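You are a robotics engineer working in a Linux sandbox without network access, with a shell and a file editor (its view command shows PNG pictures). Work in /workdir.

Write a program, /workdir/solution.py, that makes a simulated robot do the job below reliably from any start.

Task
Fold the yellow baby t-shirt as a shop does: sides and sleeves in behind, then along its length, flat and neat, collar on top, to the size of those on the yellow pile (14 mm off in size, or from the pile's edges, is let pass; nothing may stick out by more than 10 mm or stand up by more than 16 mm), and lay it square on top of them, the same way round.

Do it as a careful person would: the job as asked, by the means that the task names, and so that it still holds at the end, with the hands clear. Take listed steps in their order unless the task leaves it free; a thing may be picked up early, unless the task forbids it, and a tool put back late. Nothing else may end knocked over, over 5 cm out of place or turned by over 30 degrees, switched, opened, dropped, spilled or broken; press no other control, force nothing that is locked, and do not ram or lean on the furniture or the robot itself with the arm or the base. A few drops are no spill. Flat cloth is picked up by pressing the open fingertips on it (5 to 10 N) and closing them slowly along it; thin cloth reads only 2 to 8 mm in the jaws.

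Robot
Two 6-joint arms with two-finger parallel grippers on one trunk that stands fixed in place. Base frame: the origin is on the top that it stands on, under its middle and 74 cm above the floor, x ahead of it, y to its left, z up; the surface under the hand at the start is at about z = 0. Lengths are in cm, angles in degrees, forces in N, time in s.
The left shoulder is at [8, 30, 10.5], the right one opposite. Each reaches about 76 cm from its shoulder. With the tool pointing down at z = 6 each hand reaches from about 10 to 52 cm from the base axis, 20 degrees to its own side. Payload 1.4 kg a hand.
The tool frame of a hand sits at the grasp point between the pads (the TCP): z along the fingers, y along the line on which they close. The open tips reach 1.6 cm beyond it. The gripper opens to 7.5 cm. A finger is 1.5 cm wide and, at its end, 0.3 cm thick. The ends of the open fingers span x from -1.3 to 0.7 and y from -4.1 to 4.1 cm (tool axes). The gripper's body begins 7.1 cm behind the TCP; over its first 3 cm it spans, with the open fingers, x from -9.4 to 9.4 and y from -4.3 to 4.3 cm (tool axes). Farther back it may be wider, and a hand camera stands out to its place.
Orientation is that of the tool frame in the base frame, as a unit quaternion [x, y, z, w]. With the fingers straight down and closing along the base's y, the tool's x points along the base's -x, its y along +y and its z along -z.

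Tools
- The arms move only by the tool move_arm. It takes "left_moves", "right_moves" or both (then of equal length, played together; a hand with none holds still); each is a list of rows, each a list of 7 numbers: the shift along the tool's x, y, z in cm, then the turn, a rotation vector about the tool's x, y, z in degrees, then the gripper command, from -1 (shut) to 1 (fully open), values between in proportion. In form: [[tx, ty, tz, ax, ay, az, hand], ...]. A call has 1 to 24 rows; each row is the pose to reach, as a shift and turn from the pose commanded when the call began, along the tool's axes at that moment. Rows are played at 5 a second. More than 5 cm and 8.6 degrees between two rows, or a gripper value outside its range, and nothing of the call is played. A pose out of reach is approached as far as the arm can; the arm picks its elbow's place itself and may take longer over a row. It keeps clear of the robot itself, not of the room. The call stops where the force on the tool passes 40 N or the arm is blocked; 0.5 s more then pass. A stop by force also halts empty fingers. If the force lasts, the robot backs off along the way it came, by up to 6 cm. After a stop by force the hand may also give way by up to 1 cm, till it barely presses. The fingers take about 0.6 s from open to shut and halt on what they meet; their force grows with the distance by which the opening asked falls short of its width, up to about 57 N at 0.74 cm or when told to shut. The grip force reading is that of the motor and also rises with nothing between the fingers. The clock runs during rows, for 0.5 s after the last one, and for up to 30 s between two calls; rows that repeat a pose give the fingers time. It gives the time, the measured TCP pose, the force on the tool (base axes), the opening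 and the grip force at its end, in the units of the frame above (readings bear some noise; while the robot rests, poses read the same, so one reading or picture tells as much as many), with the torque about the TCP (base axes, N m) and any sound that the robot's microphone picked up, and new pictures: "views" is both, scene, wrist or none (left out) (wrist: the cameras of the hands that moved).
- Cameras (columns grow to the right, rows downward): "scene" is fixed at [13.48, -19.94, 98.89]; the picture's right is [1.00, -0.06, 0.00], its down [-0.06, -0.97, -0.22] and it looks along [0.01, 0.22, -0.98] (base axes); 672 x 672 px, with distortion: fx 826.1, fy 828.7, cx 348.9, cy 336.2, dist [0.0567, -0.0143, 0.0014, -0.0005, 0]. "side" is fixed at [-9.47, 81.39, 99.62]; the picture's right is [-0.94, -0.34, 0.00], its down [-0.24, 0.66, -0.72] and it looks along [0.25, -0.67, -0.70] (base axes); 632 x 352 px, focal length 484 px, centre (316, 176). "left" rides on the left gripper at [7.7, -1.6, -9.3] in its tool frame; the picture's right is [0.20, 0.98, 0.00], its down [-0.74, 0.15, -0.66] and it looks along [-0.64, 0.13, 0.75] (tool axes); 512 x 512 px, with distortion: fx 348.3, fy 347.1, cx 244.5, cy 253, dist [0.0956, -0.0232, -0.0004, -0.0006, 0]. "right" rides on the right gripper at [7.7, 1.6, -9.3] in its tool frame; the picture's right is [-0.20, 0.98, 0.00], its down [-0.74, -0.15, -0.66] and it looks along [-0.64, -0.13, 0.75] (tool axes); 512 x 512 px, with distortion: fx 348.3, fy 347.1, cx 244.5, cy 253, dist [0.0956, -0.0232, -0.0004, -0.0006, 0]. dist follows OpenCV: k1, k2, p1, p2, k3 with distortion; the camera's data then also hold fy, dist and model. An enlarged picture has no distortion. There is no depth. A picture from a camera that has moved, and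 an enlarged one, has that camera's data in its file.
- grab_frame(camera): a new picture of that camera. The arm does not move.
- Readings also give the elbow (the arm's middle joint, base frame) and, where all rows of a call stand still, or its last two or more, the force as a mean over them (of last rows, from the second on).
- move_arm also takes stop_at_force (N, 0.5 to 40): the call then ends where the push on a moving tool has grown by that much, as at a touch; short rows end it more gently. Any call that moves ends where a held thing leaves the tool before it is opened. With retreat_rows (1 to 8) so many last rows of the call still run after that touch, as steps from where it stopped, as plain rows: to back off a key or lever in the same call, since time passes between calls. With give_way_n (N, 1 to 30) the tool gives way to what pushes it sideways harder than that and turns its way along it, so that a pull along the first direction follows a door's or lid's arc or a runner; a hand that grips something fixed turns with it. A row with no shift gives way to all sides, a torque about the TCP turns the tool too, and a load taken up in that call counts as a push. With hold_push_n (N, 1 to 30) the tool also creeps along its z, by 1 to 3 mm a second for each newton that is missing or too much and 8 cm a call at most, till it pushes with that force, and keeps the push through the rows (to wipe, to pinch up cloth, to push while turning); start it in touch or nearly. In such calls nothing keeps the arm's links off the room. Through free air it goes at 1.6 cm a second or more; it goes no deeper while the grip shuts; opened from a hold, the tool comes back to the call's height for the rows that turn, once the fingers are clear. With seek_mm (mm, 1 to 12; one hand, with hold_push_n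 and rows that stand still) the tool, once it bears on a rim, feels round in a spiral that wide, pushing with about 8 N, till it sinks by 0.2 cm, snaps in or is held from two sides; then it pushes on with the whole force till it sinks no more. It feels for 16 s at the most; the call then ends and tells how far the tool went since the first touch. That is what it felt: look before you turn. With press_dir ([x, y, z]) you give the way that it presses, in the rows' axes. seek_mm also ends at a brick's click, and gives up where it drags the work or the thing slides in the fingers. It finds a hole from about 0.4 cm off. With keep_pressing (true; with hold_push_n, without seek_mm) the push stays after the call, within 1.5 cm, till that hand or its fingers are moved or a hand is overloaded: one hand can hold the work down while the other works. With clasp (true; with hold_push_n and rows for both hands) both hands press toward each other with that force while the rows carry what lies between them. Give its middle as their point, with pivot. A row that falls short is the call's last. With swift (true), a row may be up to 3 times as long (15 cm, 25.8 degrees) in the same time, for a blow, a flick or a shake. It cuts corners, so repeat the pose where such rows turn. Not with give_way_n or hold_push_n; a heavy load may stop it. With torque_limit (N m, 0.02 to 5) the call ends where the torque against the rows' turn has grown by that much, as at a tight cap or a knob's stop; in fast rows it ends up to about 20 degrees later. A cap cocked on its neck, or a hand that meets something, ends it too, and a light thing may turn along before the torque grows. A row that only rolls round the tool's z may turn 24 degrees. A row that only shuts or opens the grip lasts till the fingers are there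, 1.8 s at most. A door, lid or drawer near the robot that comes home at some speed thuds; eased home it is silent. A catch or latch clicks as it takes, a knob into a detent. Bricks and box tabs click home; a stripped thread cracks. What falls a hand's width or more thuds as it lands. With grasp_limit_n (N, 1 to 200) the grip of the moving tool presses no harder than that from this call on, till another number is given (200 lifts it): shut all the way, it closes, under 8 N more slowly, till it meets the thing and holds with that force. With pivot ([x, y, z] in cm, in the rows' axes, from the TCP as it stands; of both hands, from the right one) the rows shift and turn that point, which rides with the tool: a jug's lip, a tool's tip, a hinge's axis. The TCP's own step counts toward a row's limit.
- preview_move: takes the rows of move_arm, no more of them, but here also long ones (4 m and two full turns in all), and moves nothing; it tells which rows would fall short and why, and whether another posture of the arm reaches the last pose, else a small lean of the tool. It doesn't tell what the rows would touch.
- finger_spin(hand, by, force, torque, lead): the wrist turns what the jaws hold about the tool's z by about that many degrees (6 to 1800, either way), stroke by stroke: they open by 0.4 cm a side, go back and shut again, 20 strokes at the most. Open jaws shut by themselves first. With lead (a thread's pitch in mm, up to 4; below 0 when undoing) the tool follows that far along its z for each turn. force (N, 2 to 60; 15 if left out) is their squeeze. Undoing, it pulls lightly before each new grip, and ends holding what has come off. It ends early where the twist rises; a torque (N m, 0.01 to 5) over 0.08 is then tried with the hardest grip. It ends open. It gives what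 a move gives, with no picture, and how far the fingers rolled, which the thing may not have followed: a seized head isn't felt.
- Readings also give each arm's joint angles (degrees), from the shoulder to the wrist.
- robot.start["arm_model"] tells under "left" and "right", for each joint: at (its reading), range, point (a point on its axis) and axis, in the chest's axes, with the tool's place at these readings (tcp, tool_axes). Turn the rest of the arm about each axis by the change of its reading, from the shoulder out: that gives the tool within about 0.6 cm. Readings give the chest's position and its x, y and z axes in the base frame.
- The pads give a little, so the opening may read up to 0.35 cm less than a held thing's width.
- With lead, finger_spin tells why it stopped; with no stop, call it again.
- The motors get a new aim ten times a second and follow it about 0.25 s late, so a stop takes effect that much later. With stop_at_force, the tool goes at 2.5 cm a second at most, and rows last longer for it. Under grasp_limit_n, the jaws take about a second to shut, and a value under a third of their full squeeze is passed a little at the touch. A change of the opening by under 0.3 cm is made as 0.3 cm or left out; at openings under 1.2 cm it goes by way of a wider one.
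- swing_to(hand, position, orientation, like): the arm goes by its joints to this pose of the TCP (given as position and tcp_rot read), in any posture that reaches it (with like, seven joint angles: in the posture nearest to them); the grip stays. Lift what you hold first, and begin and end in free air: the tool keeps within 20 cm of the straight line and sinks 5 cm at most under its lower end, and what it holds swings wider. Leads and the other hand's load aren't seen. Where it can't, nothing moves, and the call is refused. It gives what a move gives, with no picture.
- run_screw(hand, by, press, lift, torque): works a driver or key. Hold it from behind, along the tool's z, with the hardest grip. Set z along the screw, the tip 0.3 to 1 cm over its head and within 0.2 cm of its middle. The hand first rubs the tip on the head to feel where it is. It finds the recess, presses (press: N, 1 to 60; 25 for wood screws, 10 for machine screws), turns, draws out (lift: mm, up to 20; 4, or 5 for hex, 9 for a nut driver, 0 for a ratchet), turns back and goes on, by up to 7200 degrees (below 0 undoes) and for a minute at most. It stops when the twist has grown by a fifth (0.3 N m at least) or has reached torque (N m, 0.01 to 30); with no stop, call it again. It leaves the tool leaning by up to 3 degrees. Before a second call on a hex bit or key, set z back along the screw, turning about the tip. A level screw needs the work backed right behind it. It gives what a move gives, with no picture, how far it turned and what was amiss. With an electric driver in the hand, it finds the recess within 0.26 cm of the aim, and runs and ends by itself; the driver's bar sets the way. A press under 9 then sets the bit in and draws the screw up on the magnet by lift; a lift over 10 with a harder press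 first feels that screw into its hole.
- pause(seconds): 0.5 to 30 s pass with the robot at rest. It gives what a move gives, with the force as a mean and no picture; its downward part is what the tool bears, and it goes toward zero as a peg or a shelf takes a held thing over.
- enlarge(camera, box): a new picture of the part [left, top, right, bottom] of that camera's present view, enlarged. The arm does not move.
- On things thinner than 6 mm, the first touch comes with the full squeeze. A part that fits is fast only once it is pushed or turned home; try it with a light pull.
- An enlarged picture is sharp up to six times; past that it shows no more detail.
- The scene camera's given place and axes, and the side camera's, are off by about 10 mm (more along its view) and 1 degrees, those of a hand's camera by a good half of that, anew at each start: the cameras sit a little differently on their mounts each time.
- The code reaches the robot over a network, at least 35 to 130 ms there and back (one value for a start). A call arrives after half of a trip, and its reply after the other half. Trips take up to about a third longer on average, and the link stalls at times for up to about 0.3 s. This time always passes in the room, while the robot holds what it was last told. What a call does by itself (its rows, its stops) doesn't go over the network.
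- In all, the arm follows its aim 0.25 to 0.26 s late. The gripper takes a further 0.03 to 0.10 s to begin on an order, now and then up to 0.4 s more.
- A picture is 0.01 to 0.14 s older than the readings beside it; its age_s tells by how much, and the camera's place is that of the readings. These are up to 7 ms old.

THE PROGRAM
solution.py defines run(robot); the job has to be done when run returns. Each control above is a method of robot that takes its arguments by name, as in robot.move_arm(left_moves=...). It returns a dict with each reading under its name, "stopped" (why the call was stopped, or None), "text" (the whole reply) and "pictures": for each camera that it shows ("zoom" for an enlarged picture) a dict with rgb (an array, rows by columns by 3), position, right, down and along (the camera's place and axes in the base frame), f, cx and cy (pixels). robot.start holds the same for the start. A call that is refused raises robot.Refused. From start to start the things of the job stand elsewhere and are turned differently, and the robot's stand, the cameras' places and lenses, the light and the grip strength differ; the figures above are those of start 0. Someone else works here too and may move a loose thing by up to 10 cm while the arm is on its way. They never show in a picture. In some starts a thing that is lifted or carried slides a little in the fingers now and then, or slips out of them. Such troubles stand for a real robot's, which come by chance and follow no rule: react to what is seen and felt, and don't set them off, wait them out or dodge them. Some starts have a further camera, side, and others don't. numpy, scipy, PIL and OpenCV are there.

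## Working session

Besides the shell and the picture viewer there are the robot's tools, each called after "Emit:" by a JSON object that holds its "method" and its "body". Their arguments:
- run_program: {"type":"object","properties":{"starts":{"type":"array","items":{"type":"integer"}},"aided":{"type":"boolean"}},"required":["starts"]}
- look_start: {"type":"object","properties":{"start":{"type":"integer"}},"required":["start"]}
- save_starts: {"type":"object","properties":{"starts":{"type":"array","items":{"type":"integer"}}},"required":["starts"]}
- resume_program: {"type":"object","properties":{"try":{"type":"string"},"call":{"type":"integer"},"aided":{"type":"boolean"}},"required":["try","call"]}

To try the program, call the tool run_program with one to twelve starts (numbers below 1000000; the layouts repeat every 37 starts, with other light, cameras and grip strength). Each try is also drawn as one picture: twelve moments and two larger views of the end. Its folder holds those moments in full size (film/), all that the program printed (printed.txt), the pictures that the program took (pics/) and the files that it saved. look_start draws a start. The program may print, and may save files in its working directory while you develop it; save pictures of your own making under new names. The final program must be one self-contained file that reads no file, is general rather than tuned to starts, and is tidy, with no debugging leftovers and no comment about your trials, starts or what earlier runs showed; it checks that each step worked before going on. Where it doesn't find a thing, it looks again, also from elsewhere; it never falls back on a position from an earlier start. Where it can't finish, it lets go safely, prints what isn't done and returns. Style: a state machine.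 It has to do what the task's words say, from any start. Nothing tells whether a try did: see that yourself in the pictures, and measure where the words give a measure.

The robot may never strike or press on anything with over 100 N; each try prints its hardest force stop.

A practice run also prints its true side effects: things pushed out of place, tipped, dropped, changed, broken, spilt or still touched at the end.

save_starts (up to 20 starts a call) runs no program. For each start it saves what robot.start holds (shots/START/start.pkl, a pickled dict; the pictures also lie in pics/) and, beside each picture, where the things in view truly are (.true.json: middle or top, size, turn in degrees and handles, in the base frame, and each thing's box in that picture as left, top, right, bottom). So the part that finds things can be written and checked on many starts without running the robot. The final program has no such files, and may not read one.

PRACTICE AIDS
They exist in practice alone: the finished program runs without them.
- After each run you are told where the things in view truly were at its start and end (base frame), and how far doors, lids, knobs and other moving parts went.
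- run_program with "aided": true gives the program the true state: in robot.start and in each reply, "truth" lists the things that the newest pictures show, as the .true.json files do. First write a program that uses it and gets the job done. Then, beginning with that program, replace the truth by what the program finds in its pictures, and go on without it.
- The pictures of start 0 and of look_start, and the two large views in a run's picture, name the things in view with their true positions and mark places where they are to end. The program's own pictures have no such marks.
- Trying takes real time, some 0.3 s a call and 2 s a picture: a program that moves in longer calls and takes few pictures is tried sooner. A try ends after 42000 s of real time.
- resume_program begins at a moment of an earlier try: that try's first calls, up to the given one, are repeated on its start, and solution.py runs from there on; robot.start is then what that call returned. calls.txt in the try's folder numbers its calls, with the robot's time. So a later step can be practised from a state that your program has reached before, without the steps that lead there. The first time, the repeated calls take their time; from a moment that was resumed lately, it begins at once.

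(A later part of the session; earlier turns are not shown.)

```bash
cd /workdir && cat src/motion.py
```

```text
import copy

import cv2
import numpy as np
from scipy import ndimage, optimize
from scipy.spatial.transform import Rotation

HANDS = ("left", "right")
SIDE = {"left": 1, "right": -1}
OTHER = {"left": "right", "right": "left"}
PILE_HALF, PILE_HEIGHT = np.array([8.15, 8.9]), 6


class Trouble(Exception):
    """A step did not go as it should."""


# ---------------------------------------------------------------- geometry

def heading(degrees):
    angle = np.radians(degrees)
    return np.stack([np.cos(angle), np.sin(angle)], -1)


def bearing(vector):
    vector = np.asarray(vector)
    return np.degrees(np.arctan2(vector[..., 1], vector[..., 0]))


def wrap(degrees, period=360):
    return (degrees + period / 2) % period - period / 2


def unit(vector):
    return np.asarray(vector) / max(np.linalg.norm(vector), 1e-9)


def at(point, height):
    return np.array([point[0], point[1], height], float)


def distance(a, b):
    return float(np.linalg.norm(np.subtract(a, b)))


class Frame:
    """Coordinates on the table: across to the left, and along toward the collar."""

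    def __init__(self, origin, angle):
        self.origin, self.angle = np.array(origin, float), float(angle)
        self.up, self.left = heading(angle), heading(angle + 90)

    def point(self, across, along):
        return self.origin + np.multiply.outer(across, self.left) + np.multiply.outer(along, self.up)

    def local(self, points):
        return (np.asarray(points) - self.origin) @ np.array([self.left, self.up]).T

    def side(self, hand):
        """The sign of across on this hand's side."""
        return SIDE[hand] * np.sign(self.left[1])


# ---------------------------------------------------------------- arms

DOWN = Rotation.from_quat([0, 1, 0, 0])
TIP = np.array([0, 0, 1.6])
# Balls (x, y, z, radius) round the left hand, from its fingertips, in tool axes.
HAND_BALLS = np.array([[-.5, 3, -4.6, 2.5], [-.5, -3, -4.6, 2.5], [-7, 3.5, -9, 2.5], [-7, -3.5, -9, 2.5],
                       [-2.5, 0, -10, 4], [8.7, -1.8, -12.4, 1.6], [-4.6, 0, -17, 4.2]])
RADII = np.r_[HAND_BALLS[:, 3], 4, 5.2, 3.8, 3.8, 7, 4.5, 4.5, 5]
# Capsules (end, end, radius) round the left half of the robot's fixed parts.
BODY = (((.8, 0, 0), (-.3, 0, 5.7), 5.4), ((-.3, 0, 5.7), (-9, 0, 39), 3.2),
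        ((6, 30, 0), (6, 30, 11.8), 6.5), ((5.5, 23.6, 3.5), (5.5, 36.4, 3.5), 5.4))
FARTHEST_X = 55.5


def tool_rotation(turns):
    """Tool orientations from rows of (yaw, lean of the fingers along x, along y)."""
    yaw, along_x, along_y = np.radians(np.atleast_2d(turns)).T
    zero = 0 * yaw
    return (Rotation.from_rotvec(np.c_[along_y, -along_x, zero])
            * Rotation.from_rotvec(np.c_[zero, zero, yaw]) * DOWN)


def tool_turns(rotation):
    """The inverse of tool_rotation."""
    fingers = rotation.apply([0, 0, 1])
    lean = np.degrees(np.arccos(np.clip(-fingers[2], -1, 1))) * unit(fingers[:2])
    upright = (tool_rotation([0, *lean])[0] * DOWN.inv()).inv() * rotation
    return np.r_[bearing(-upright.apply([1, 0, 0])), lean]


def body_gap(balls):
    centres = balls[:, :9].copy()
    centres[..., 1] = np.abs(centres[..., 1])
    gap = np.inf
    for start, end, radius in BODY:
        axis = np.subtract(end, start)
        share = np.clip((centres - start) @ axis / (axis @ axis), 0, 1)
        apart = np.linalg.norm(centres - start - share[..., None] * axis, axis=-1)
        gap = np.minimum(gap, (apart - radius - RADII[:9]).min(-1))
    return gap


def arm_gap(balls, others):
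    squares = (balls ** 2).sum(-1)[..., None] + (others ** 2).sum(-1) - 2 * balls @ others.T
    return (np.sqrt(np.maximum(squares, 0)) - RADII[:, None] - RADII).min((-1, -2))


class Arm:
    """Closed-form kinematics of one arm."""

    def __init__(self, model, chest):
        joints = [0, 1, 3, 4, 5, 6]
        point, axis = np.array(model["point"]) + chest, np.array(model["axis"])
        axes = np.array(model["tool_axes"]).T
        tip = np.array(model["tcp"]) + chest + axes @ TIP
        wrist = point[6] + axis[6] * ((point[5] - point[6]) @ axis[6])
        self.range = np.array(model["range"])[joints]
        self.base = point[0][:2]
        self.wrist = axes.T @ (wrist - tip) * [1, 0, 1]
        chain = np.array([[distance(p[:2], self.base), p[2]] for p in (point[1], point[3], point[4], wrist)])
        self.shoulder, self.links = chain[0], np.linalg.norm(np.diff(chain, axis=0), axis=1)
        self.sign = np.round([axis[0][2], 1, 1, 1, axis[5][0], axis[6][2]])
        self.zero = np.zeros(6)
        self.zero = np.array(model["at"])[joints] - self.solve(tip, axes[None])[0][0]

    def radial(self, point):
        return bearing(np.asarray(point)[..., :2] - self.base)

    def solve(self, tip, axes):
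        """Joint angles, their least margin to a limit, and the balls round the arm."""
        upper, fore, last = self.links
        wrist = tip + axes @ self.wrist
        reach = np.linalg.norm(wrist[:, :2] - self.base, axis=1)
        out = (wrist[:, :2] - self.base) / reach[:, None]
        fingers = axes[:, :, 2]
        sideways = fingers[:, 1] * out[:, 0] - fingers[:, 0] * out[:, 1]
        pitch = np.arctan2(fingers[:, 2], (fingers[:, :2] * out).sum(1))
        pitch -= 2 * np.pi * (pitch > np.pi / 2)
        knuckle = np.c_[reach - last * np.cos(pitch), wrist[:, 2] - last * np.sin(pitch)]
        span = knuckle - self.shoulder
        cosine = ((span ** 2).sum(1) - upper ** 2 - fore ** 2) / (2 * upper * fore)
        bend = np.arccos(np.clip(cosine, -1, 1))
        rise = np.arctan2(span[:, 1], span[:, 0]) + np.arctan2(fore * np.sin(bend), upper + fore * np.cos(bend))
        normal = np.c_[-np.sin(pitch)[:, None] * out, np.cos(pitch)]
        roll = np.arctan2(-(axes[:, :, 1] * normal).sum(1), -(axes[:, :, 0] * normal).sum(1))
        angles = np.degrees(np.c_[np.arctan2(out[:, 1], out[:, 0]), -rise, bend, rise - bend - pitch,
                                  np.arcsin(np.clip(sideways, -1, 1)), roll]) * self.sign + self.zero
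        margin = np.minimum(angles - self.range[:, 0], self.range[:, 1] - angles).min(1)
        margin = np.minimum.reduce([margin, 300 * (.995 - np.abs(cosine)), 4 * (reach - 5)])
        elbow = self.shoulder + upper * np.c_[np.cos(rise), np.sin(rise)]
        shoulder, elbow, knuckle = (np.c_[self.base + p[:, :1] * out, p[:, 1]]
                                    for p in (0 * elbow + self.shoulder, elbow, knuckle))
        hand = tip + (axes @ (HAND_BALLS[:, :3] * [1, np.sign(self.base[1]), 1]).T).transpose(0, 2, 1)
        links = [wrist + 6 * normal, knuckle, .7 * knuckle + .3 * elbow, .4 * knuckle + .6 * elbow, elbow,
                 .7 * elbow + .3 * shoulder, .45 * elbow + .55 * shoulder, .2 * elbow + .8 * shoulder]
        return angles, margin, np.concatenate([hand, np.stack(links, 1)], 1)


# ---------------------------------------------------------------- planning and moving

# Weights on straying from the wished yaw, lean along the jaws' line, and lean across it.
FREE, LOOSE, HOLD, TOUCH = (0, .1, .1), (.1, .1, .1), (1, .4, .4), (4, 40, 4)
YAW_STEPS, LEAN_STEPS = np.arange(-180, 180, 15.), np.arange(-40, 41, 8.)
STRAYS = np.stack(np.meshgrid(YAW_STEPS, LEAN_STEPS, LEAN_STEPS, indexing="ij"), -1)


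class Stop:
    """A place on a hand's path: fingertips, the line the jaws close on, and the fingers' lean."""

    def __init__(self, tip, jaws=None, firm=FREE, lean=(0, 0), speed=22):
        self.tip, self.lean = np.array(tip, float), np.array(lean, float)
        self.jaws, self.firm, self.speed = jaws, firm, speed


class Plan:
    """Nodes (tip, yaw, lean) for each hand; marks are the nodes of the stops."""

    def __init__(self, nodes, speeds, marks, cost, clash):
        self.nodes, self.speeds, self.marks, self.cost, self.clash = nodes, speeds, marks, cost, clash
        self.done = 0

    @property
    def feasible(self):
        return self.clash < .8


class Motion:
    """Plans hand orientations that keep the arms clear, and plays the paths."""

    def __init__(self, robot):
        self.robot, self.reading = robot, robot.start
        chest = np.array(robot.start["chest position"])
        self.arm = {h: Arm(robot.start["arm_model"][h], chest) for h in HANDS}
        self.aim = {h: self.measured(h) for h in HANDS}
        self.grip = {h: self.opening(h) for h in HANDS}
        self.pile, self.pile_top = None, PILE_HEIGHT

    def tip(self, hand):
        rotation = Rotation.from_quat(self.reading[hand + "_tcp_rot"])
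        return np.array(self.reading[hand + "_position"]) + rotation.apply(TIP)

    def opening(self, hand):
        return self.reading[hand + "_opening"]

    def measured(self, hand):
        return np.r_[self.tip(hand), tool_turns(Rotation.from_quat(self.reading[hand + "_tcp_rot"]))]

    def balls(self, hand, node):
        return self.arm[hand].solve(node[:3], tool_rotation(node[3:]).as_matrix())[2][0]

    def plan(self, paths):
        """paths gives equally many stops for each hand that moves."""
        steps, marks = [], []
        for i in range(len(next(iter(paths.values())))):
            count = 1
            for hand, path in paths.items():
                way = distance(path[i].tip, path[i - 1].tip if i else self.aim[hand][:3])
                free = FREE in (path[i].firm, path[max(i - 1, 0)].firm)
                count = max(count, int(np.ceil(way / 5)), 4 * (free and (i == 0 or way > 8)))
            steps.append(count)
            marks.append(sum(steps))
        wishes = {h: self.wishes(h, path, marks) for h, path in paths.items()}
        options = {h: [self.options(h, *node) for node in zip(*wishes[h])] for h in paths}
        balls = {h: [self.balls(h, self.aim[h])] * marks[-1] if h not in paths else None for h in HANDS}
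        best = None
        for first in paths:
            nodes, costs, trial = {}, {}, dict(balls)
            for hand in (first, OTHER[first], first) if len(paths) == 2 else (first,):
                nodes[hand], trial[hand], costs[hand] = self.search(
                    hand, wishes[hand][0], options[hand], trial[OTHER[hand]])
            cost, clash = sum(c[0] for c in costs.values()), max(c[1] for c in costs.values())
            if best is None or cost < best.cost:
                speeds = np.repeat([stop.speed for stop in paths[first]], steps)
                best = Plan(nodes, speeds, marks, cost, clash)
            if clash <= 0:
                break
        return best

    def wishes(self, hand, path, marks):
        """The wished node, and its weights, at each step of the path."""
        arm, start, steps = self.arm[hand], self.aim[hand], np.arange(1, marks[-1] + 1)
        stops = np.array([np.r_[start[:3], start[4:]]] + [
            np.r_[s.tip, s.lean + np.clip(2 * (s.tip[2] - 13), 0, 50) * heading(arm.radial(s.tip))] for s in path])
        nodes = np.array([np.interp(steps, [0] + marks, column) for column in stops.T]).T
        places, yaws, before = [0], [start[3]], None
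        for stop, mark in zip(path, marks):
            if stop.jaws is not None or mark == marks[-1]:
                yaw = arm.radial(stop.tip) if stop.jaws is None else stop.jaws + 90
                held = before is not None and FREE not in (before.firm, stop.firm)
                places.append(mark)
                yaws.append(yaws[-1] + (wrap(stop.jaws - before.jaws) if held else wrap(yaw - yaws[-1], 180)))
                before = stop
        firm = np.array([FREE] + [stop.firm for stop in path])
        ahead = np.searchsorted(marks, steps) + 1
        weights = np.where(np.isin(steps, marks)[:, None], firm[ahead], np.minimum(firm[ahead], firm[ahead - 1]))
        return np.insert(nodes, 3, np.interp(steps, places, yaws), axis=1), weights

    def options(self, hand, node, weights):
        """Cost, clearance and balls of every orientation near the wished one."""
        strays = STRAYS.reshape(-1, 3)
        usable = np.flatnonzero(np.abs(wrap(strays[:, 0], 180)) <= (45 if weights[0] else 90))
        _, margin, balls = self.arm[hand].solve(node[:3], tool_rotation(node[3:] + strays[usable]).as_matrix())
        keep = margin >= min(-3, np.sort(margin)[-30])
        usable, strays, margin, balls = usable[keep], strays[usable[keep]], margin[keep], balls[keep]
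        under = balls[:, 2:12, 2] - RADII[2:12]
        if self.pile is not None:
            beyond = np.abs(self.pile.local(balls[:, 2:12, :2])) - PILE_HALF
            beside = np.linalg.norm(np.maximum(beyond, 0), axis=-1) - RADII[2:12] - 2
            under = np.minimum(under, np.maximum(beside, under - self.pile_top - 1.5))
        gap = np.minimum.reduce([body_gap(balls), under.min(1) + .5, (margin - 2) / 2,
                                 FARTHEST_X - (balls[..., 0] + RADII).max(1) + 1.5])
        along = (strays[:, 1:] * heading(node[3] + strays[:, 0] + 90)).sum(1)
        across = (strays[:, 1:] ** 2).sum(1) - along ** 2
        cost = (weights[0] * (wrap(strays[:, 0], 180) / 20) ** 2 + (weights[1] * along ** 2 + weights[2] * across) / 400
                + .1 * (wrap(node[3] + strays[:, 0] - self.arm[hand].radial(node)) / 90) ** 2)
        return usable, cost, gap, balls

    def search(self, hand, wishes, options, others):
        """The cheapest smooth chain of orientations, by dynamic programming."""
        yaw_change = np.abs(wrap(YAW_STEPS[:, None] - YAW_STEPS))
        lean_cost = ((LEAN_STEPS[:, None] - LEAN_STEPS) / 16) ** 2
        changes = ((yaw_change / 45) ** 2 + 1e4 * (yaw_change > 60), lean_cost, lean_cost)
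        total = np.full(STRAYS.shape[:3], 1e6)
        total[tuple(np.array(total.shape) // 2)] = 0
        tables, gaps = [], []
        for k, (usable, cost, gap, balls) in enumerate(options):
            if others is not None:
                gap = np.minimum(gap, arm_gap(balls, others[k]) - .5)
            for axis, change in enumerate(changes):
                total = np.moveaxis((np.moveaxis(total, axis, -1)[..., None] + change).min(-2), -1, axis)
            own = np.full(total.size, 1e5)
            own[usable] = cost + 4 * np.maximum(0, 1.5 - gap) ** 2
            total = total + own.reshape(total.shape)
            tables.append(total)
            gaps.append(gap)
        nodes, balls, clash, onward = [], [], -np.inf, 0
        for k in reversed(range(len(options))):
            best = np.argmin(tables[k] + onward)
            i, j, m = np.unravel_index(best, total.shape)
            onward = changes[0][i][:, None, None] + changes[1][j][:, None] + changes[2][m]
            option = min(np.searchsorted(options[k][0], best), len(gaps[k]) - 1)
            nodes.insert(0, wishes[k] + np.r_[0, 0, 0, STRAYS[i, j, m]])
            balls.insert(0, options[k][3][option])
            clash = max(clash, -gaps[k][option] if options[k][0][option] == best else 99)
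        nodes = np.array([self.aim[hand]] + nodes)
        nodes[:, 3] = np.degrees(np.unwrap(np.radians(nodes[:, 3])))
        return nodes, balls, (total.min(), clash)

    def play(self, plan, upto=-1, **options):
        """Go on along a plan up to one of its stops."""
        if not plan.feasible:
            raise Trouble("no clear path for the arms")
        first, last = plan.done, plan.marks[upto]
        nodes = {h: np.vstack([self.aim[h], n[first + 1:last + 1]]) for h, n in plan.nodes.items()}
        rows = np.full(last - first, 1e-3)
        for n in nodes.values():
            change = np.diff(n, axis=0)
            rows = np.maximum.reduce([rows, np.linalg.norm(change[:, :3], axis=1) * 5 / plan.speeds[first:last],
                                      np.linalg.norm(change[:, 3:], axis=1) / (22 if options.get("swift") else 7.5)])
        clock = np.r_[0, np.cumsum(rows)]
        ends = clock[[0] + [m - first for m in plan.marks if first < m <= last]]
        times = np.concatenate([np.linspace(a, b, int(np.ceil(b - a)) + 1)[1:] for a, b in zip(ends, ends[1:])])
        plan.done = last
        self.send({h: np.array([np.interp(times, clock, c) for c in n.T]).T for h, n in nodes.items()}, **options)

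    def go(self, paths, **options):
        self.play(self.plan(paths), **options)

    def shift(self, shifts, rows=1, **options):
        """A short straight move with the orientation kept."""
        self.send({h: self.aim[h] + np.linspace(0, np.r_[by, 0, 0, 0], rows + 1)[1:] for h, by in shifts.items()},
                  **options)

    def send(self, nodes, opening=None, over=1, views="none", **options):
        """Play nodes as rows; the jaws go to the opening over the first rows."""
        count = len(next(iter(nodes.values())))
        for start in range(0, count, 24):
            moves, grips = {}, {}
            for hand, n in nodes.items():
                n, back = n[start:start + 24], tool_rotation(self.aim[hand][3:])[0].inv()
                rotation = tool_rotation(n[:, 3:])
                shift = back.apply(n[:, :3] - rotation.apply(TIP) - self.aim[hand][:3]) + TIP
                grips[hand] = np.interp(np.arange(len(n)) + 1, [0, over],
                                        [self.grip[hand], self.grip[hand] if opening is None else opening])
                moves[hand + "_moves"] = np.c_[shift, (back * rotation).as_rotvec(degrees=True),
                                               np.clip(grips[hand] / 3.75 - 1, -1, 1)].tolist()
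            try:
                self.reading = self.robot.move_arm(**moves, **options, views=views if start + 24 >= count else "none")
            except self.robot.Refused as refusal:
                raise Trouble(f"move refused: {refusal}")
            halted = self.reading["stopped"] or ("out of reach" in self.reading["text"] and "a pose is out of reach")
            for hand, n in nodes.items():
                self.aim[hand] = self.measured(hand) if halted else n[start:start + 24][-1].copy()
                self.grip[hand] = grips[hand][-1]
            if halted:
                raise Trouble(halted)
```

```bash
cd /workdir && cat src/vision.py
```

```text
from motion import *

# ---------------------------------------------------------------- pictures

UNSEEN, TABLE, CLOTH, OTHER_THING, GREY = range(5)
FINGER_POINT = np.array([.6, .15, 1.6])
CLOTH_HEIGHT = .4


def colour_labels(rgb):
    """Sort pixels by their hue, with the wood of the table as the colour reference."""
    smooth = cv2.GaussianBlur(rgb.astype(np.float32), (0, 0), 1)
    red, green, blue = np.log(smooth + 4).transpose(2, 0, 1)
    cold, warm = green - red, green - blue
    dim = smooth.max(2) < .42 * np.percentile(smooth.max(2), 75)
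    off_wood = cold + .45 * warm + .075
    wood = ~dim & (cold < -.1) & (warm > .1) & (warm < .55) & (np.abs(off_wood) < .13)
    wood_warm = .3
    if wood.mean() > .05:
        off_wood, wood_warm = off_wood - np.median(off_wood[wood]), np.median(warm[wood])
    labels = np.full(cold.shape, OTHER_THING, np.uint8)
    labels[(warm > .05) & (off_wood > -.08) & ((off_wood < .065) | (cold < -.14))] = TABLE
    labels[(np.hypot(cold, warm) < .13) | dim] = GREY
    labels[(warm > .37 + wood_warm / 2) & (off_wood > .1) & (cold < -.06) & (smooth.max(2) > 30)] = CLOTH
    return labels


class View:
    """A picture with its camera."""

    def __init__(self, picture):
        self.rgb, self.position = picture["rgb"], np.array(picture["position"], float)
        self.axes = np.array([picture["right"], picture["down"], picture["along"]], float)
        self.lens = np.array([[picture["f"], 0, picture["cx"]], [0, picture.get("fy", picture["f"]), picture["cy"]],
                              [0, 0, 1]], float)
        self.dist = np.array(picture.get("dist", np.zeros(5)), float)
        self.labels = colour_labels(self.rgb)

    def moved(self, change, pivot=None):
        """The view with its camera shifted (cm) and turned (degrees) about a point."""
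        other, turn = copy.copy(self), Rotation.from_rotvec(change[3:], degrees=True)
        pivot = self.position if pivot is None else pivot
        other.position, other.axes = pivot + turn.apply(self.position - pivot) + change[:3], turn.apply(self.axes)
        return other

    def blank(self, frame, half, height):
        """Leave out what a box standing on the table covers in the picture."""
        steps = np.linspace(-1, 1, 9)
        across, along, up = (a.ravel() for a in np.meshgrid(steps * half[0], steps * half[1], (0, height)))
        points = np.c_[frame.point(across, along), up]
        points = points[(points - self.position) @ self.axes[2] > 2]
        if len(points):
            hull = cv2.convexHull(np.clip(self.pixels(points), -2000, 2000).astype(np.int32))
            cv2.fillConvexPoly(self.labels, hull, GREY)
        return self

    def pixels(self, points):
        local = (points - self.position) @ self.axes.T
        flat = local[..., :2] / np.maximum(local[..., 2:], 1e-3)
        square = np.minimum((flat ** 2).sum(-1, keepdims=True), 2)
        flat = flat * (1 + self.dist[0] * square + self.dist[1] * square ** 2)
        return flat * np.diag(self.lens)[:2] + self.lens[:2, 2]

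    def rays(self, pixels):
        flat = cv2.undistortPoints(np.array(pixels, float).reshape(-1, 1, 2), self.lens, self.dist)[:, 0]
        return np.c_[flat, np.ones(len(flat))]

    def ground(self, rays, height):
        """Where rays meet a level plane."""
        rays = rays @ self.axes
        return self.position[:2] + rays[:, :2] * (height - self.position[2]) / np.minimum(rays[:, 2:], -.05)


class Calibration:
    """The scene camera's true place, from points that a wrist camera has also found."""

    def __init__(self, picture):
        self.given, self.rays, self.points, self.change = View(picture), [], [], np.zeros(6)
        self.given.rgb = self.given.labels = None

    def add(self, view, seen, true):
        local = (seen - view.position) @ view.axes.T
        self.rays.append(local / local[2])
        self.points.append(true)
        rays, points = np.array(self.rays), np.array(self.points)

        def misses(change):
            miss = self.given.moved(change).ground(rays, points[:, 2:]) - points[:, :2]
            return np.r_[np.arcsinh(miss.ravel() / .3), change / [1.2, 1.2, 3, 1.2, 1.2, 1.2]]

        self.change = optimize.least_squares(misses, self.change).x

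    def view(self, picture):
        return View(picture).moved(self.change)


def fingertip_pixel(view, expected):
    """The point of the dark finger that reaches up into a wrist picture near the expected pixel."""
    left, top = np.maximum(np.round(expected).astype(int) - [45, 45], 0)
    patch = cv2.GaussianBlur(view.rgb[top:top + 130, left:left + 90].max(2), (0, 0), 1)
    dark = patch < (np.percentile(patch[:40], 30) + np.percentile(patch[90:], 15)) / 2
    parts = ndimage.label(dark)[0]
    rows, columns = np.nonzero(parts == np.argmax(np.bincount(parts[-1], minlength=2)[1:]) + 1)
    if len(rows) < 400 or rows.min() < 3:
        return None
    return np.array([left + columns[rows <= rows.min() + 2].mean(), top + rows.min()])


def mount_error(view, position, rotation, opening):
    """How far a wrist camera sits from its given place, in its own axes, told by the fingertips."""
    tips = position + rotation.apply((FINGER_POINT + [0, opening / 2, 0]) * [[1, 1, 1], [1, -1, 1]])
    seen = [fingertip_pixel(view, pixel) for pixel in view.pixels(tips)]
    if any(pixel is None for pixel in seen):
        return None
    fit = optimize.least_squares(lambda shift: np.r_[
        (view.pixels(tips - shift @ view.axes) - seen).ravel() / 2, shift / .6], np.zeros(3))
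    return fit.x if fit.cost < 15 else None


# ---------------------------------------------------------------- the table from above

CELL = .2
GRID = np.stack(np.meshgrid(np.arange(-8, 64, CELL), np.arange(-68, 68, CELL), indexing="ij"), -1)


def cells(points):
    return np.moveaxis((np.asarray(points)[..., :2] - GRID[0, 0]) / CELL, -1, 0)


def look_up(grid, points, order=0):
    return ndimage.map_coordinates(grid, cells(points), order=order, mode="nearest")


def disc(radius):
    return cv2.getStructuringElement(cv2.MORPH_ELLIPSE, (2 * round(radius / CELL) + 1,) * 2)


def grown(mask, radius):
    return cv2.dilate(mask.astype(np.uint8), disc(radius)) > 0


def shrunk(mask, radius):
    return ~grown(~mask, radius)


class Map:
    """Labels and colours on a level plane; each view fills in what is still hidden."""

    def __init__(self, views, height=CLOTH_HEIGHT):
        self.height, self.labels = height, np.full(GRID.shape[:2], UNSEEN, np.uint8)
        self.rgb = np.zeros((*GRID.shape[:2], 3), np.uint8)
        for view in views:
            self.add(view)

    def add(self, view):
        points = np.dstack([GRID, np.full(GRID.shape[:2], self.height)])
        pixels = view.pixels(points).astype(np.float32)
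        labels = cv2.remap(view.labels, pixels, None, cv2.INTER_NEAREST)
        labels[np.linalg.norm(GRID - view.position[:2], axis=-1) > 2.2 * (view.position[2] - self.height)] = UNSEEN
        hidden = grown(shrunk(np.isin(self.labels, (UNSEEN, GREY)), 2.5), 3)
        fill = (self.labels == UNSEEN) | (hidden & ~np.isin(labels, (UNSEEN, GREY)))
        self.labels[fill] = labels[fill]
        self.rgb[fill] = cv2.remap(view.rgb, pixels, None, cv2.INTER_LINEAR)[fill]

    def shapes(self):
        """The pieces of yellow cloth, largest first; a print on them counts as cloth."""
        cloth = grown(shrunk(self.labels == CLOTH, .2), .2)
        plain = grown(shrunk((self.labels == TABLE) & ~grown(cloth, .2), .4), .6)
        parts, count = ndimage.label(~plain & ~cloth & (self.labels != UNSEEN))
        small = np.bincount(parts.ravel()) * CELL ** 2 < 70
        prints = small[parts] & shrunk(grown(cloth, 4), 4)
        parts, count = ndimage.label(ndimage.binary_fill_holes(cloth | grown(shrunk(prints, .2), .4) & ~plain))
        areas = np.bincount(parts.ravel()) * CELL ** 2
        return [Shape(parts == i, self) for i in np.argsort(-areas[1:]) + 1 if areas[i] > 60]


class Shape:
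    """One piece of cloth on a map."""

    def __init__(self, mask, table):
        self.mask, self.map = mask, table
        self.area, self.centre = mask.sum() * CELL ** 2, GRID[mask].mean(0)
        self.gap = cv2.GaussianBlur(CELL * np.where(mask, .5 - ndimage.distance_transform_edt(mask),
                                                    ndimage.distance_transform_edt(~mask) - .5), (0, 0), 1)
        contour = max(cv2.findContours(mask.astype(np.uint8), cv2.RETR_EXTERNAL, cv2.CHAIN_APPROX_NONE)[0], key=len)
        ring = ndimage.gaussian_filter1d(GRID[contour[:, 0, 1], contour[:, 0, 0]], 1.5, axis=0, mode="wrap")
        along = np.r_[0, np.cumsum(np.linalg.norm(np.diff(ring, axis=0), axis=1))]
        ring = np.array([np.interp(np.arange(0, along[-1], .25), along, column) for column in ring.T]).T
        tangent = bearing(np.roll(ring, -2, 0) - np.roll(ring, 2, 0))
        self.outward = heading(tangent - 90)
        self.outline = ring + CELL / 2 * self.outward
        self.hidden = grown(shrunk(np.isin(table.labels, (UNSEEN, GREY)) & ~mask, .6), 1.2)
        self.seen = ~look_up(self.hidden, self.outline)

    def gaps(self, points):
        """Distance outside the outline; below zero inside."""
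        return look_up(self.gap, points, 1)

    def farthest(self, direction):
        return self.outline[np.argmax(self.outline @ direction)]

    def print_frame(self):
        """Where the print shows, and which way is up by it: the duck sits above blue waves."""
        red, green, blue = np.log(self.map.rgb + 4.).transpose(2, 0, 1)
        spots = shrunk(self.mask, .4) & (green > np.median(green[self.mask]) - .5)
        pale = spots & (green - blue < .45 * np.median((green - blue)[self.mask]))
        white = shrunk(pale & (green > np.median(green[self.mask]) + .08), .2)
        waves = pale & (green < np.median(green[self.mask]) + .05) & (red - green < .04) & ~grown(white, .6)
        if white.sum() * CELL ** 2 < .5:
            return None
        centre = GRID[white].mean(0)
        below = GRID[waves].mean(0) if waves.sum() * CELL ** 2 > .3 else self.centre
        return Frame(centre, bearing(centre - below))

    def straight_run(self, start, step, longest=10):
        """How far the outline goes on straight from one of its points."""
        points = np.take(self.outline, start + step * np.arange(2, 4 * longest + 1), axis=0, mode="wrap")
        for count in range(4, len(points)):
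            if np.abs((points[:count] - points[0]) @ heading(bearing(points[count] - points[0]) + 90)).max() > .5:
                break
        return (count + 2) / 4

    def cuffs(self):
        """Corners with a stitch line along a short end and a long straight side: (score, corner, end, side)."""
        ring, shade = self.outline, np.log(self.map.rgb[..., :2].sum(2) + 10.)
        bend = wrap(bearing(np.roll(ring, -6, 0) - ring) - bearing(ring - np.roll(ring, 6, 0)))
        found = []
        for i in np.flatnonzero((bend == ndimage.maximum_filter1d(bend, 11, mode="wrap")) & (bend > 40) & self.seen):
            for step in (1, -1):
                end, side = (unit(ring[(i + far) % len(ring)] - ring[(i + near) % len(ring)])
                             for near, far in ((2 * step, 9 * step), (-2 * step, -14 * step)))
                inward = heading(bearing(end) + 90 * step)
                depths, runs = np.meshgrid(np.arange(.5, 2.6, .1), np.arange(.4, 2.2, .2))
                valley = 0
                for skew in (-.25, 0, .25):
                    spots = (ring[(i + 2 * step) % len(ring)] + runs[..., None] * end
                             + (depths + skew * (runs - 1.3))[..., None] * inward)
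                    profile = look_up(shade, spots, 1)
                    dips = np.minimum(profile[:, :-8], profile[:, 8:]) - profile[:, 4:-4]
                    valley = max(valley, np.percentile(dips, 25, axis=0).max())
                score = ((.2 + min(valley / .06, 1)) * (min(self.straight_run(i, -step), 8) / 8) ** 2
                         * (1 if self.straight_run(i, step) < 9 else .3) * (1 if abs(end @ side) < .6 else .3))
                found.append((score, ring[i], end, side))
        return found

    def both_cuffs(self, frame):
        """The likeliest cuff far out on each side of a frame, its left one first."""
        found, pair = self.cuffs(), []
        for sign in (1, -1):
            widest = (sign * frame.local(self.outline)[:, 0]).max()
            pair.append(max(found, key=lambda c: (c[0] + .1) * np.exp((sign * frame.local(c[1])[0] - widest) / 4)))
        return pair


# ---------------------------------------------------------------- fitting outlines

class Pattern:
    """A symmetric outline, from named edges of its left half that run from the hem to the collar."""

    def __init__(self, *edges):
        points, normals, names = [], [], []
        for name, start, end in edges:
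            count = max(2, round(distance(start, end) / .8))
            points += list(np.linspace(start, end, 2 * count + 1)[1::2])
            normals += [heading(bearing(np.subtract(end, start)) - 90)] * count
            names += [name] * count
        self.points, self.normals = (np.vstack([half, np.multiply(half, [-1, 1])]) for half in (points, normals))
        self.names = np.array(names * 2)

    def misses(self, shape, frame):
        """How far each point of the pattern lies outside the cloth."""
        return shape.gaps(frame.point(*self.points.T))

    def fit(self, shape, angles=np.arange(0, 360, 10), trusted=None):
        """The frame in which the pattern, or its trusted edges, best matches the cloth."""
        use = np.isin(self.names, trusted or self.names)
        points, normals = self.points[use], self.normals[use]
        shifts = np.stack(np.meshgrid(*[np.arange(-12, 12.1, 1.2)] * 2), -1).reshape(-1, 1, 2)
        trials = []
        for angle in angles:
            frame = Frame(shape.centre, angle)
            frame = Frame(frame.point(*-self.points.mean(0)), angle)
            outer, inner = (frame.point(*(points + depth * normals)[::2].T) + shifts for depth in (1, -1))
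            miss = np.abs(look_up(shape.gap, outer) - 1) + np.abs(look_up(shape.gap, inner) + 1)
            cost = np.where(look_up(shape.hidden, outer), 2, np.minimum(miss, 4)).mean(1)
            trials.append((cost.min(), *(frame.origin + shifts[np.argmin(cost), 0]), angle))

        def misses(pose):
            spots = Frame(pose[:2], pose[2]).point(*points.T)
            return np.r_[np.where(look_up(shape.hidden, spots), .6, shape.gaps(spots)), (pose - guess) / 30]

        fits = []
        for _, *guess in sorted(trials)[:3]:
            pose = np.array(guess)
            for scale in (1, .4):
                fit = optimize.least_squares(misses, pose, loss="cauchy", f_scale=scale, x_scale=[1, 1, 4])
                pose = fit.x
            fits.append((fit.cost, *pose))
        _, x, y, angle = min(fits)
        return Frame((x, y), angle)

    def share(self, shape, frame, names=None, side=0, within=1.3):
        """The share of the visible points of some edges that lie on the outline."""
        use = np.isin(self.names, names or self.names) & (side * self.points[:, 0] >= 0)
        use &= ~look_up(shape.hidden, frame.point(*self.points.T))
        return np.mean(np.abs(self.misses(shape, frame)[use]) < within) if use.any() else 0


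def register(view, tip, shape, reach, search):
    """Lay a wrist view over a shape: the corrected view, its shift at the fingertips, and how well it fits."""
    height = shape.map.height
    cloth = ndimage.binary_fill_holes(cv2.morphologyEx((view.labels == CLOTH).astype(np.uint8), cv2.MORPH_OPEN,
                                                       np.ones((5, 5), np.uint8)))
    bare = cv2.erode(((view.labels != GREY) & ~cloth).astype(np.uint8), np.ones((7, 7), np.uint8)) > 0
    edge = cloth & ~ndimage.binary_erosion(cloth, border_value=1) & ndimage.binary_dilation(bare, iterations=7)
    lattice = np.zeros_like(cloth)
    lattice[4::9, 4::9] = True

    def rays_of(mask, every=1):
        pixels = np.argwhere(mask)[::every, ::-1]
        rays = view.rays(pixels) if len(pixels) else np.zeros((0, 3))
        return rays[np.linalg.norm(view.ground(rays, height) - tip[:2], axis=1) < reach]

    edges, inside, outside = rays_of(edge, 3), rays_of(cloth & lattice), rays_of(bare & lattice)
    if len(edges) < 20:
        return view, np.zeros(2), 0
    shifts = np.stack(np.meshgrid(*[np.arange(-search, search + .1, .5)] * 2), -1).reshape(-1, 1, 2)
    cost = .01 * (shifts[:, 0] ** 2).sum(1) / search
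    for rays, low, high, sign in ((edges, -1.5, 1.5, 1), (inside, 0, 1.5, 1), (outside, -1.5, 0, 1)):
        if len(rays):
            spots = view.ground(rays, height) + shifts
            miss = np.abs(np.clip(look_up(shape.gap, spots), low, high))
            cost = cost + np.where(look_up(shape.hidden, spots), .4 * (low < 0 < high), miss).mean(1)
    change = np.r_[shifts[np.argmin(cost), 0], 0, 0, 0, 0]
    guess, spread = change.copy(), np.array([1, 1, .4, 3, 3, 3])
    edges = edges[~look_up(shape.hidden, view.moved(change, tip).ground(edges, height))]
    if len(edges) < 20:
        return view, np.zeros(2), 0
    weights = np.sqrt(40 / len(edges))

    def misses(change):
        return shape.gaps(view.moved(change, tip).ground(edges, height))

    for scale in (.8, .3):
        change = optimize.least_squares(lambda c: np.r_[
            weights * np.sign(misses(c)) * np.sqrt(np.log1p((misses(c) / scale) ** 2)), (c - guess) / spread],
            change, x_scale=spread).x
    return view.moved(change, tip), change[:2], np.mean(np.abs(misses(change)) < .4)
```

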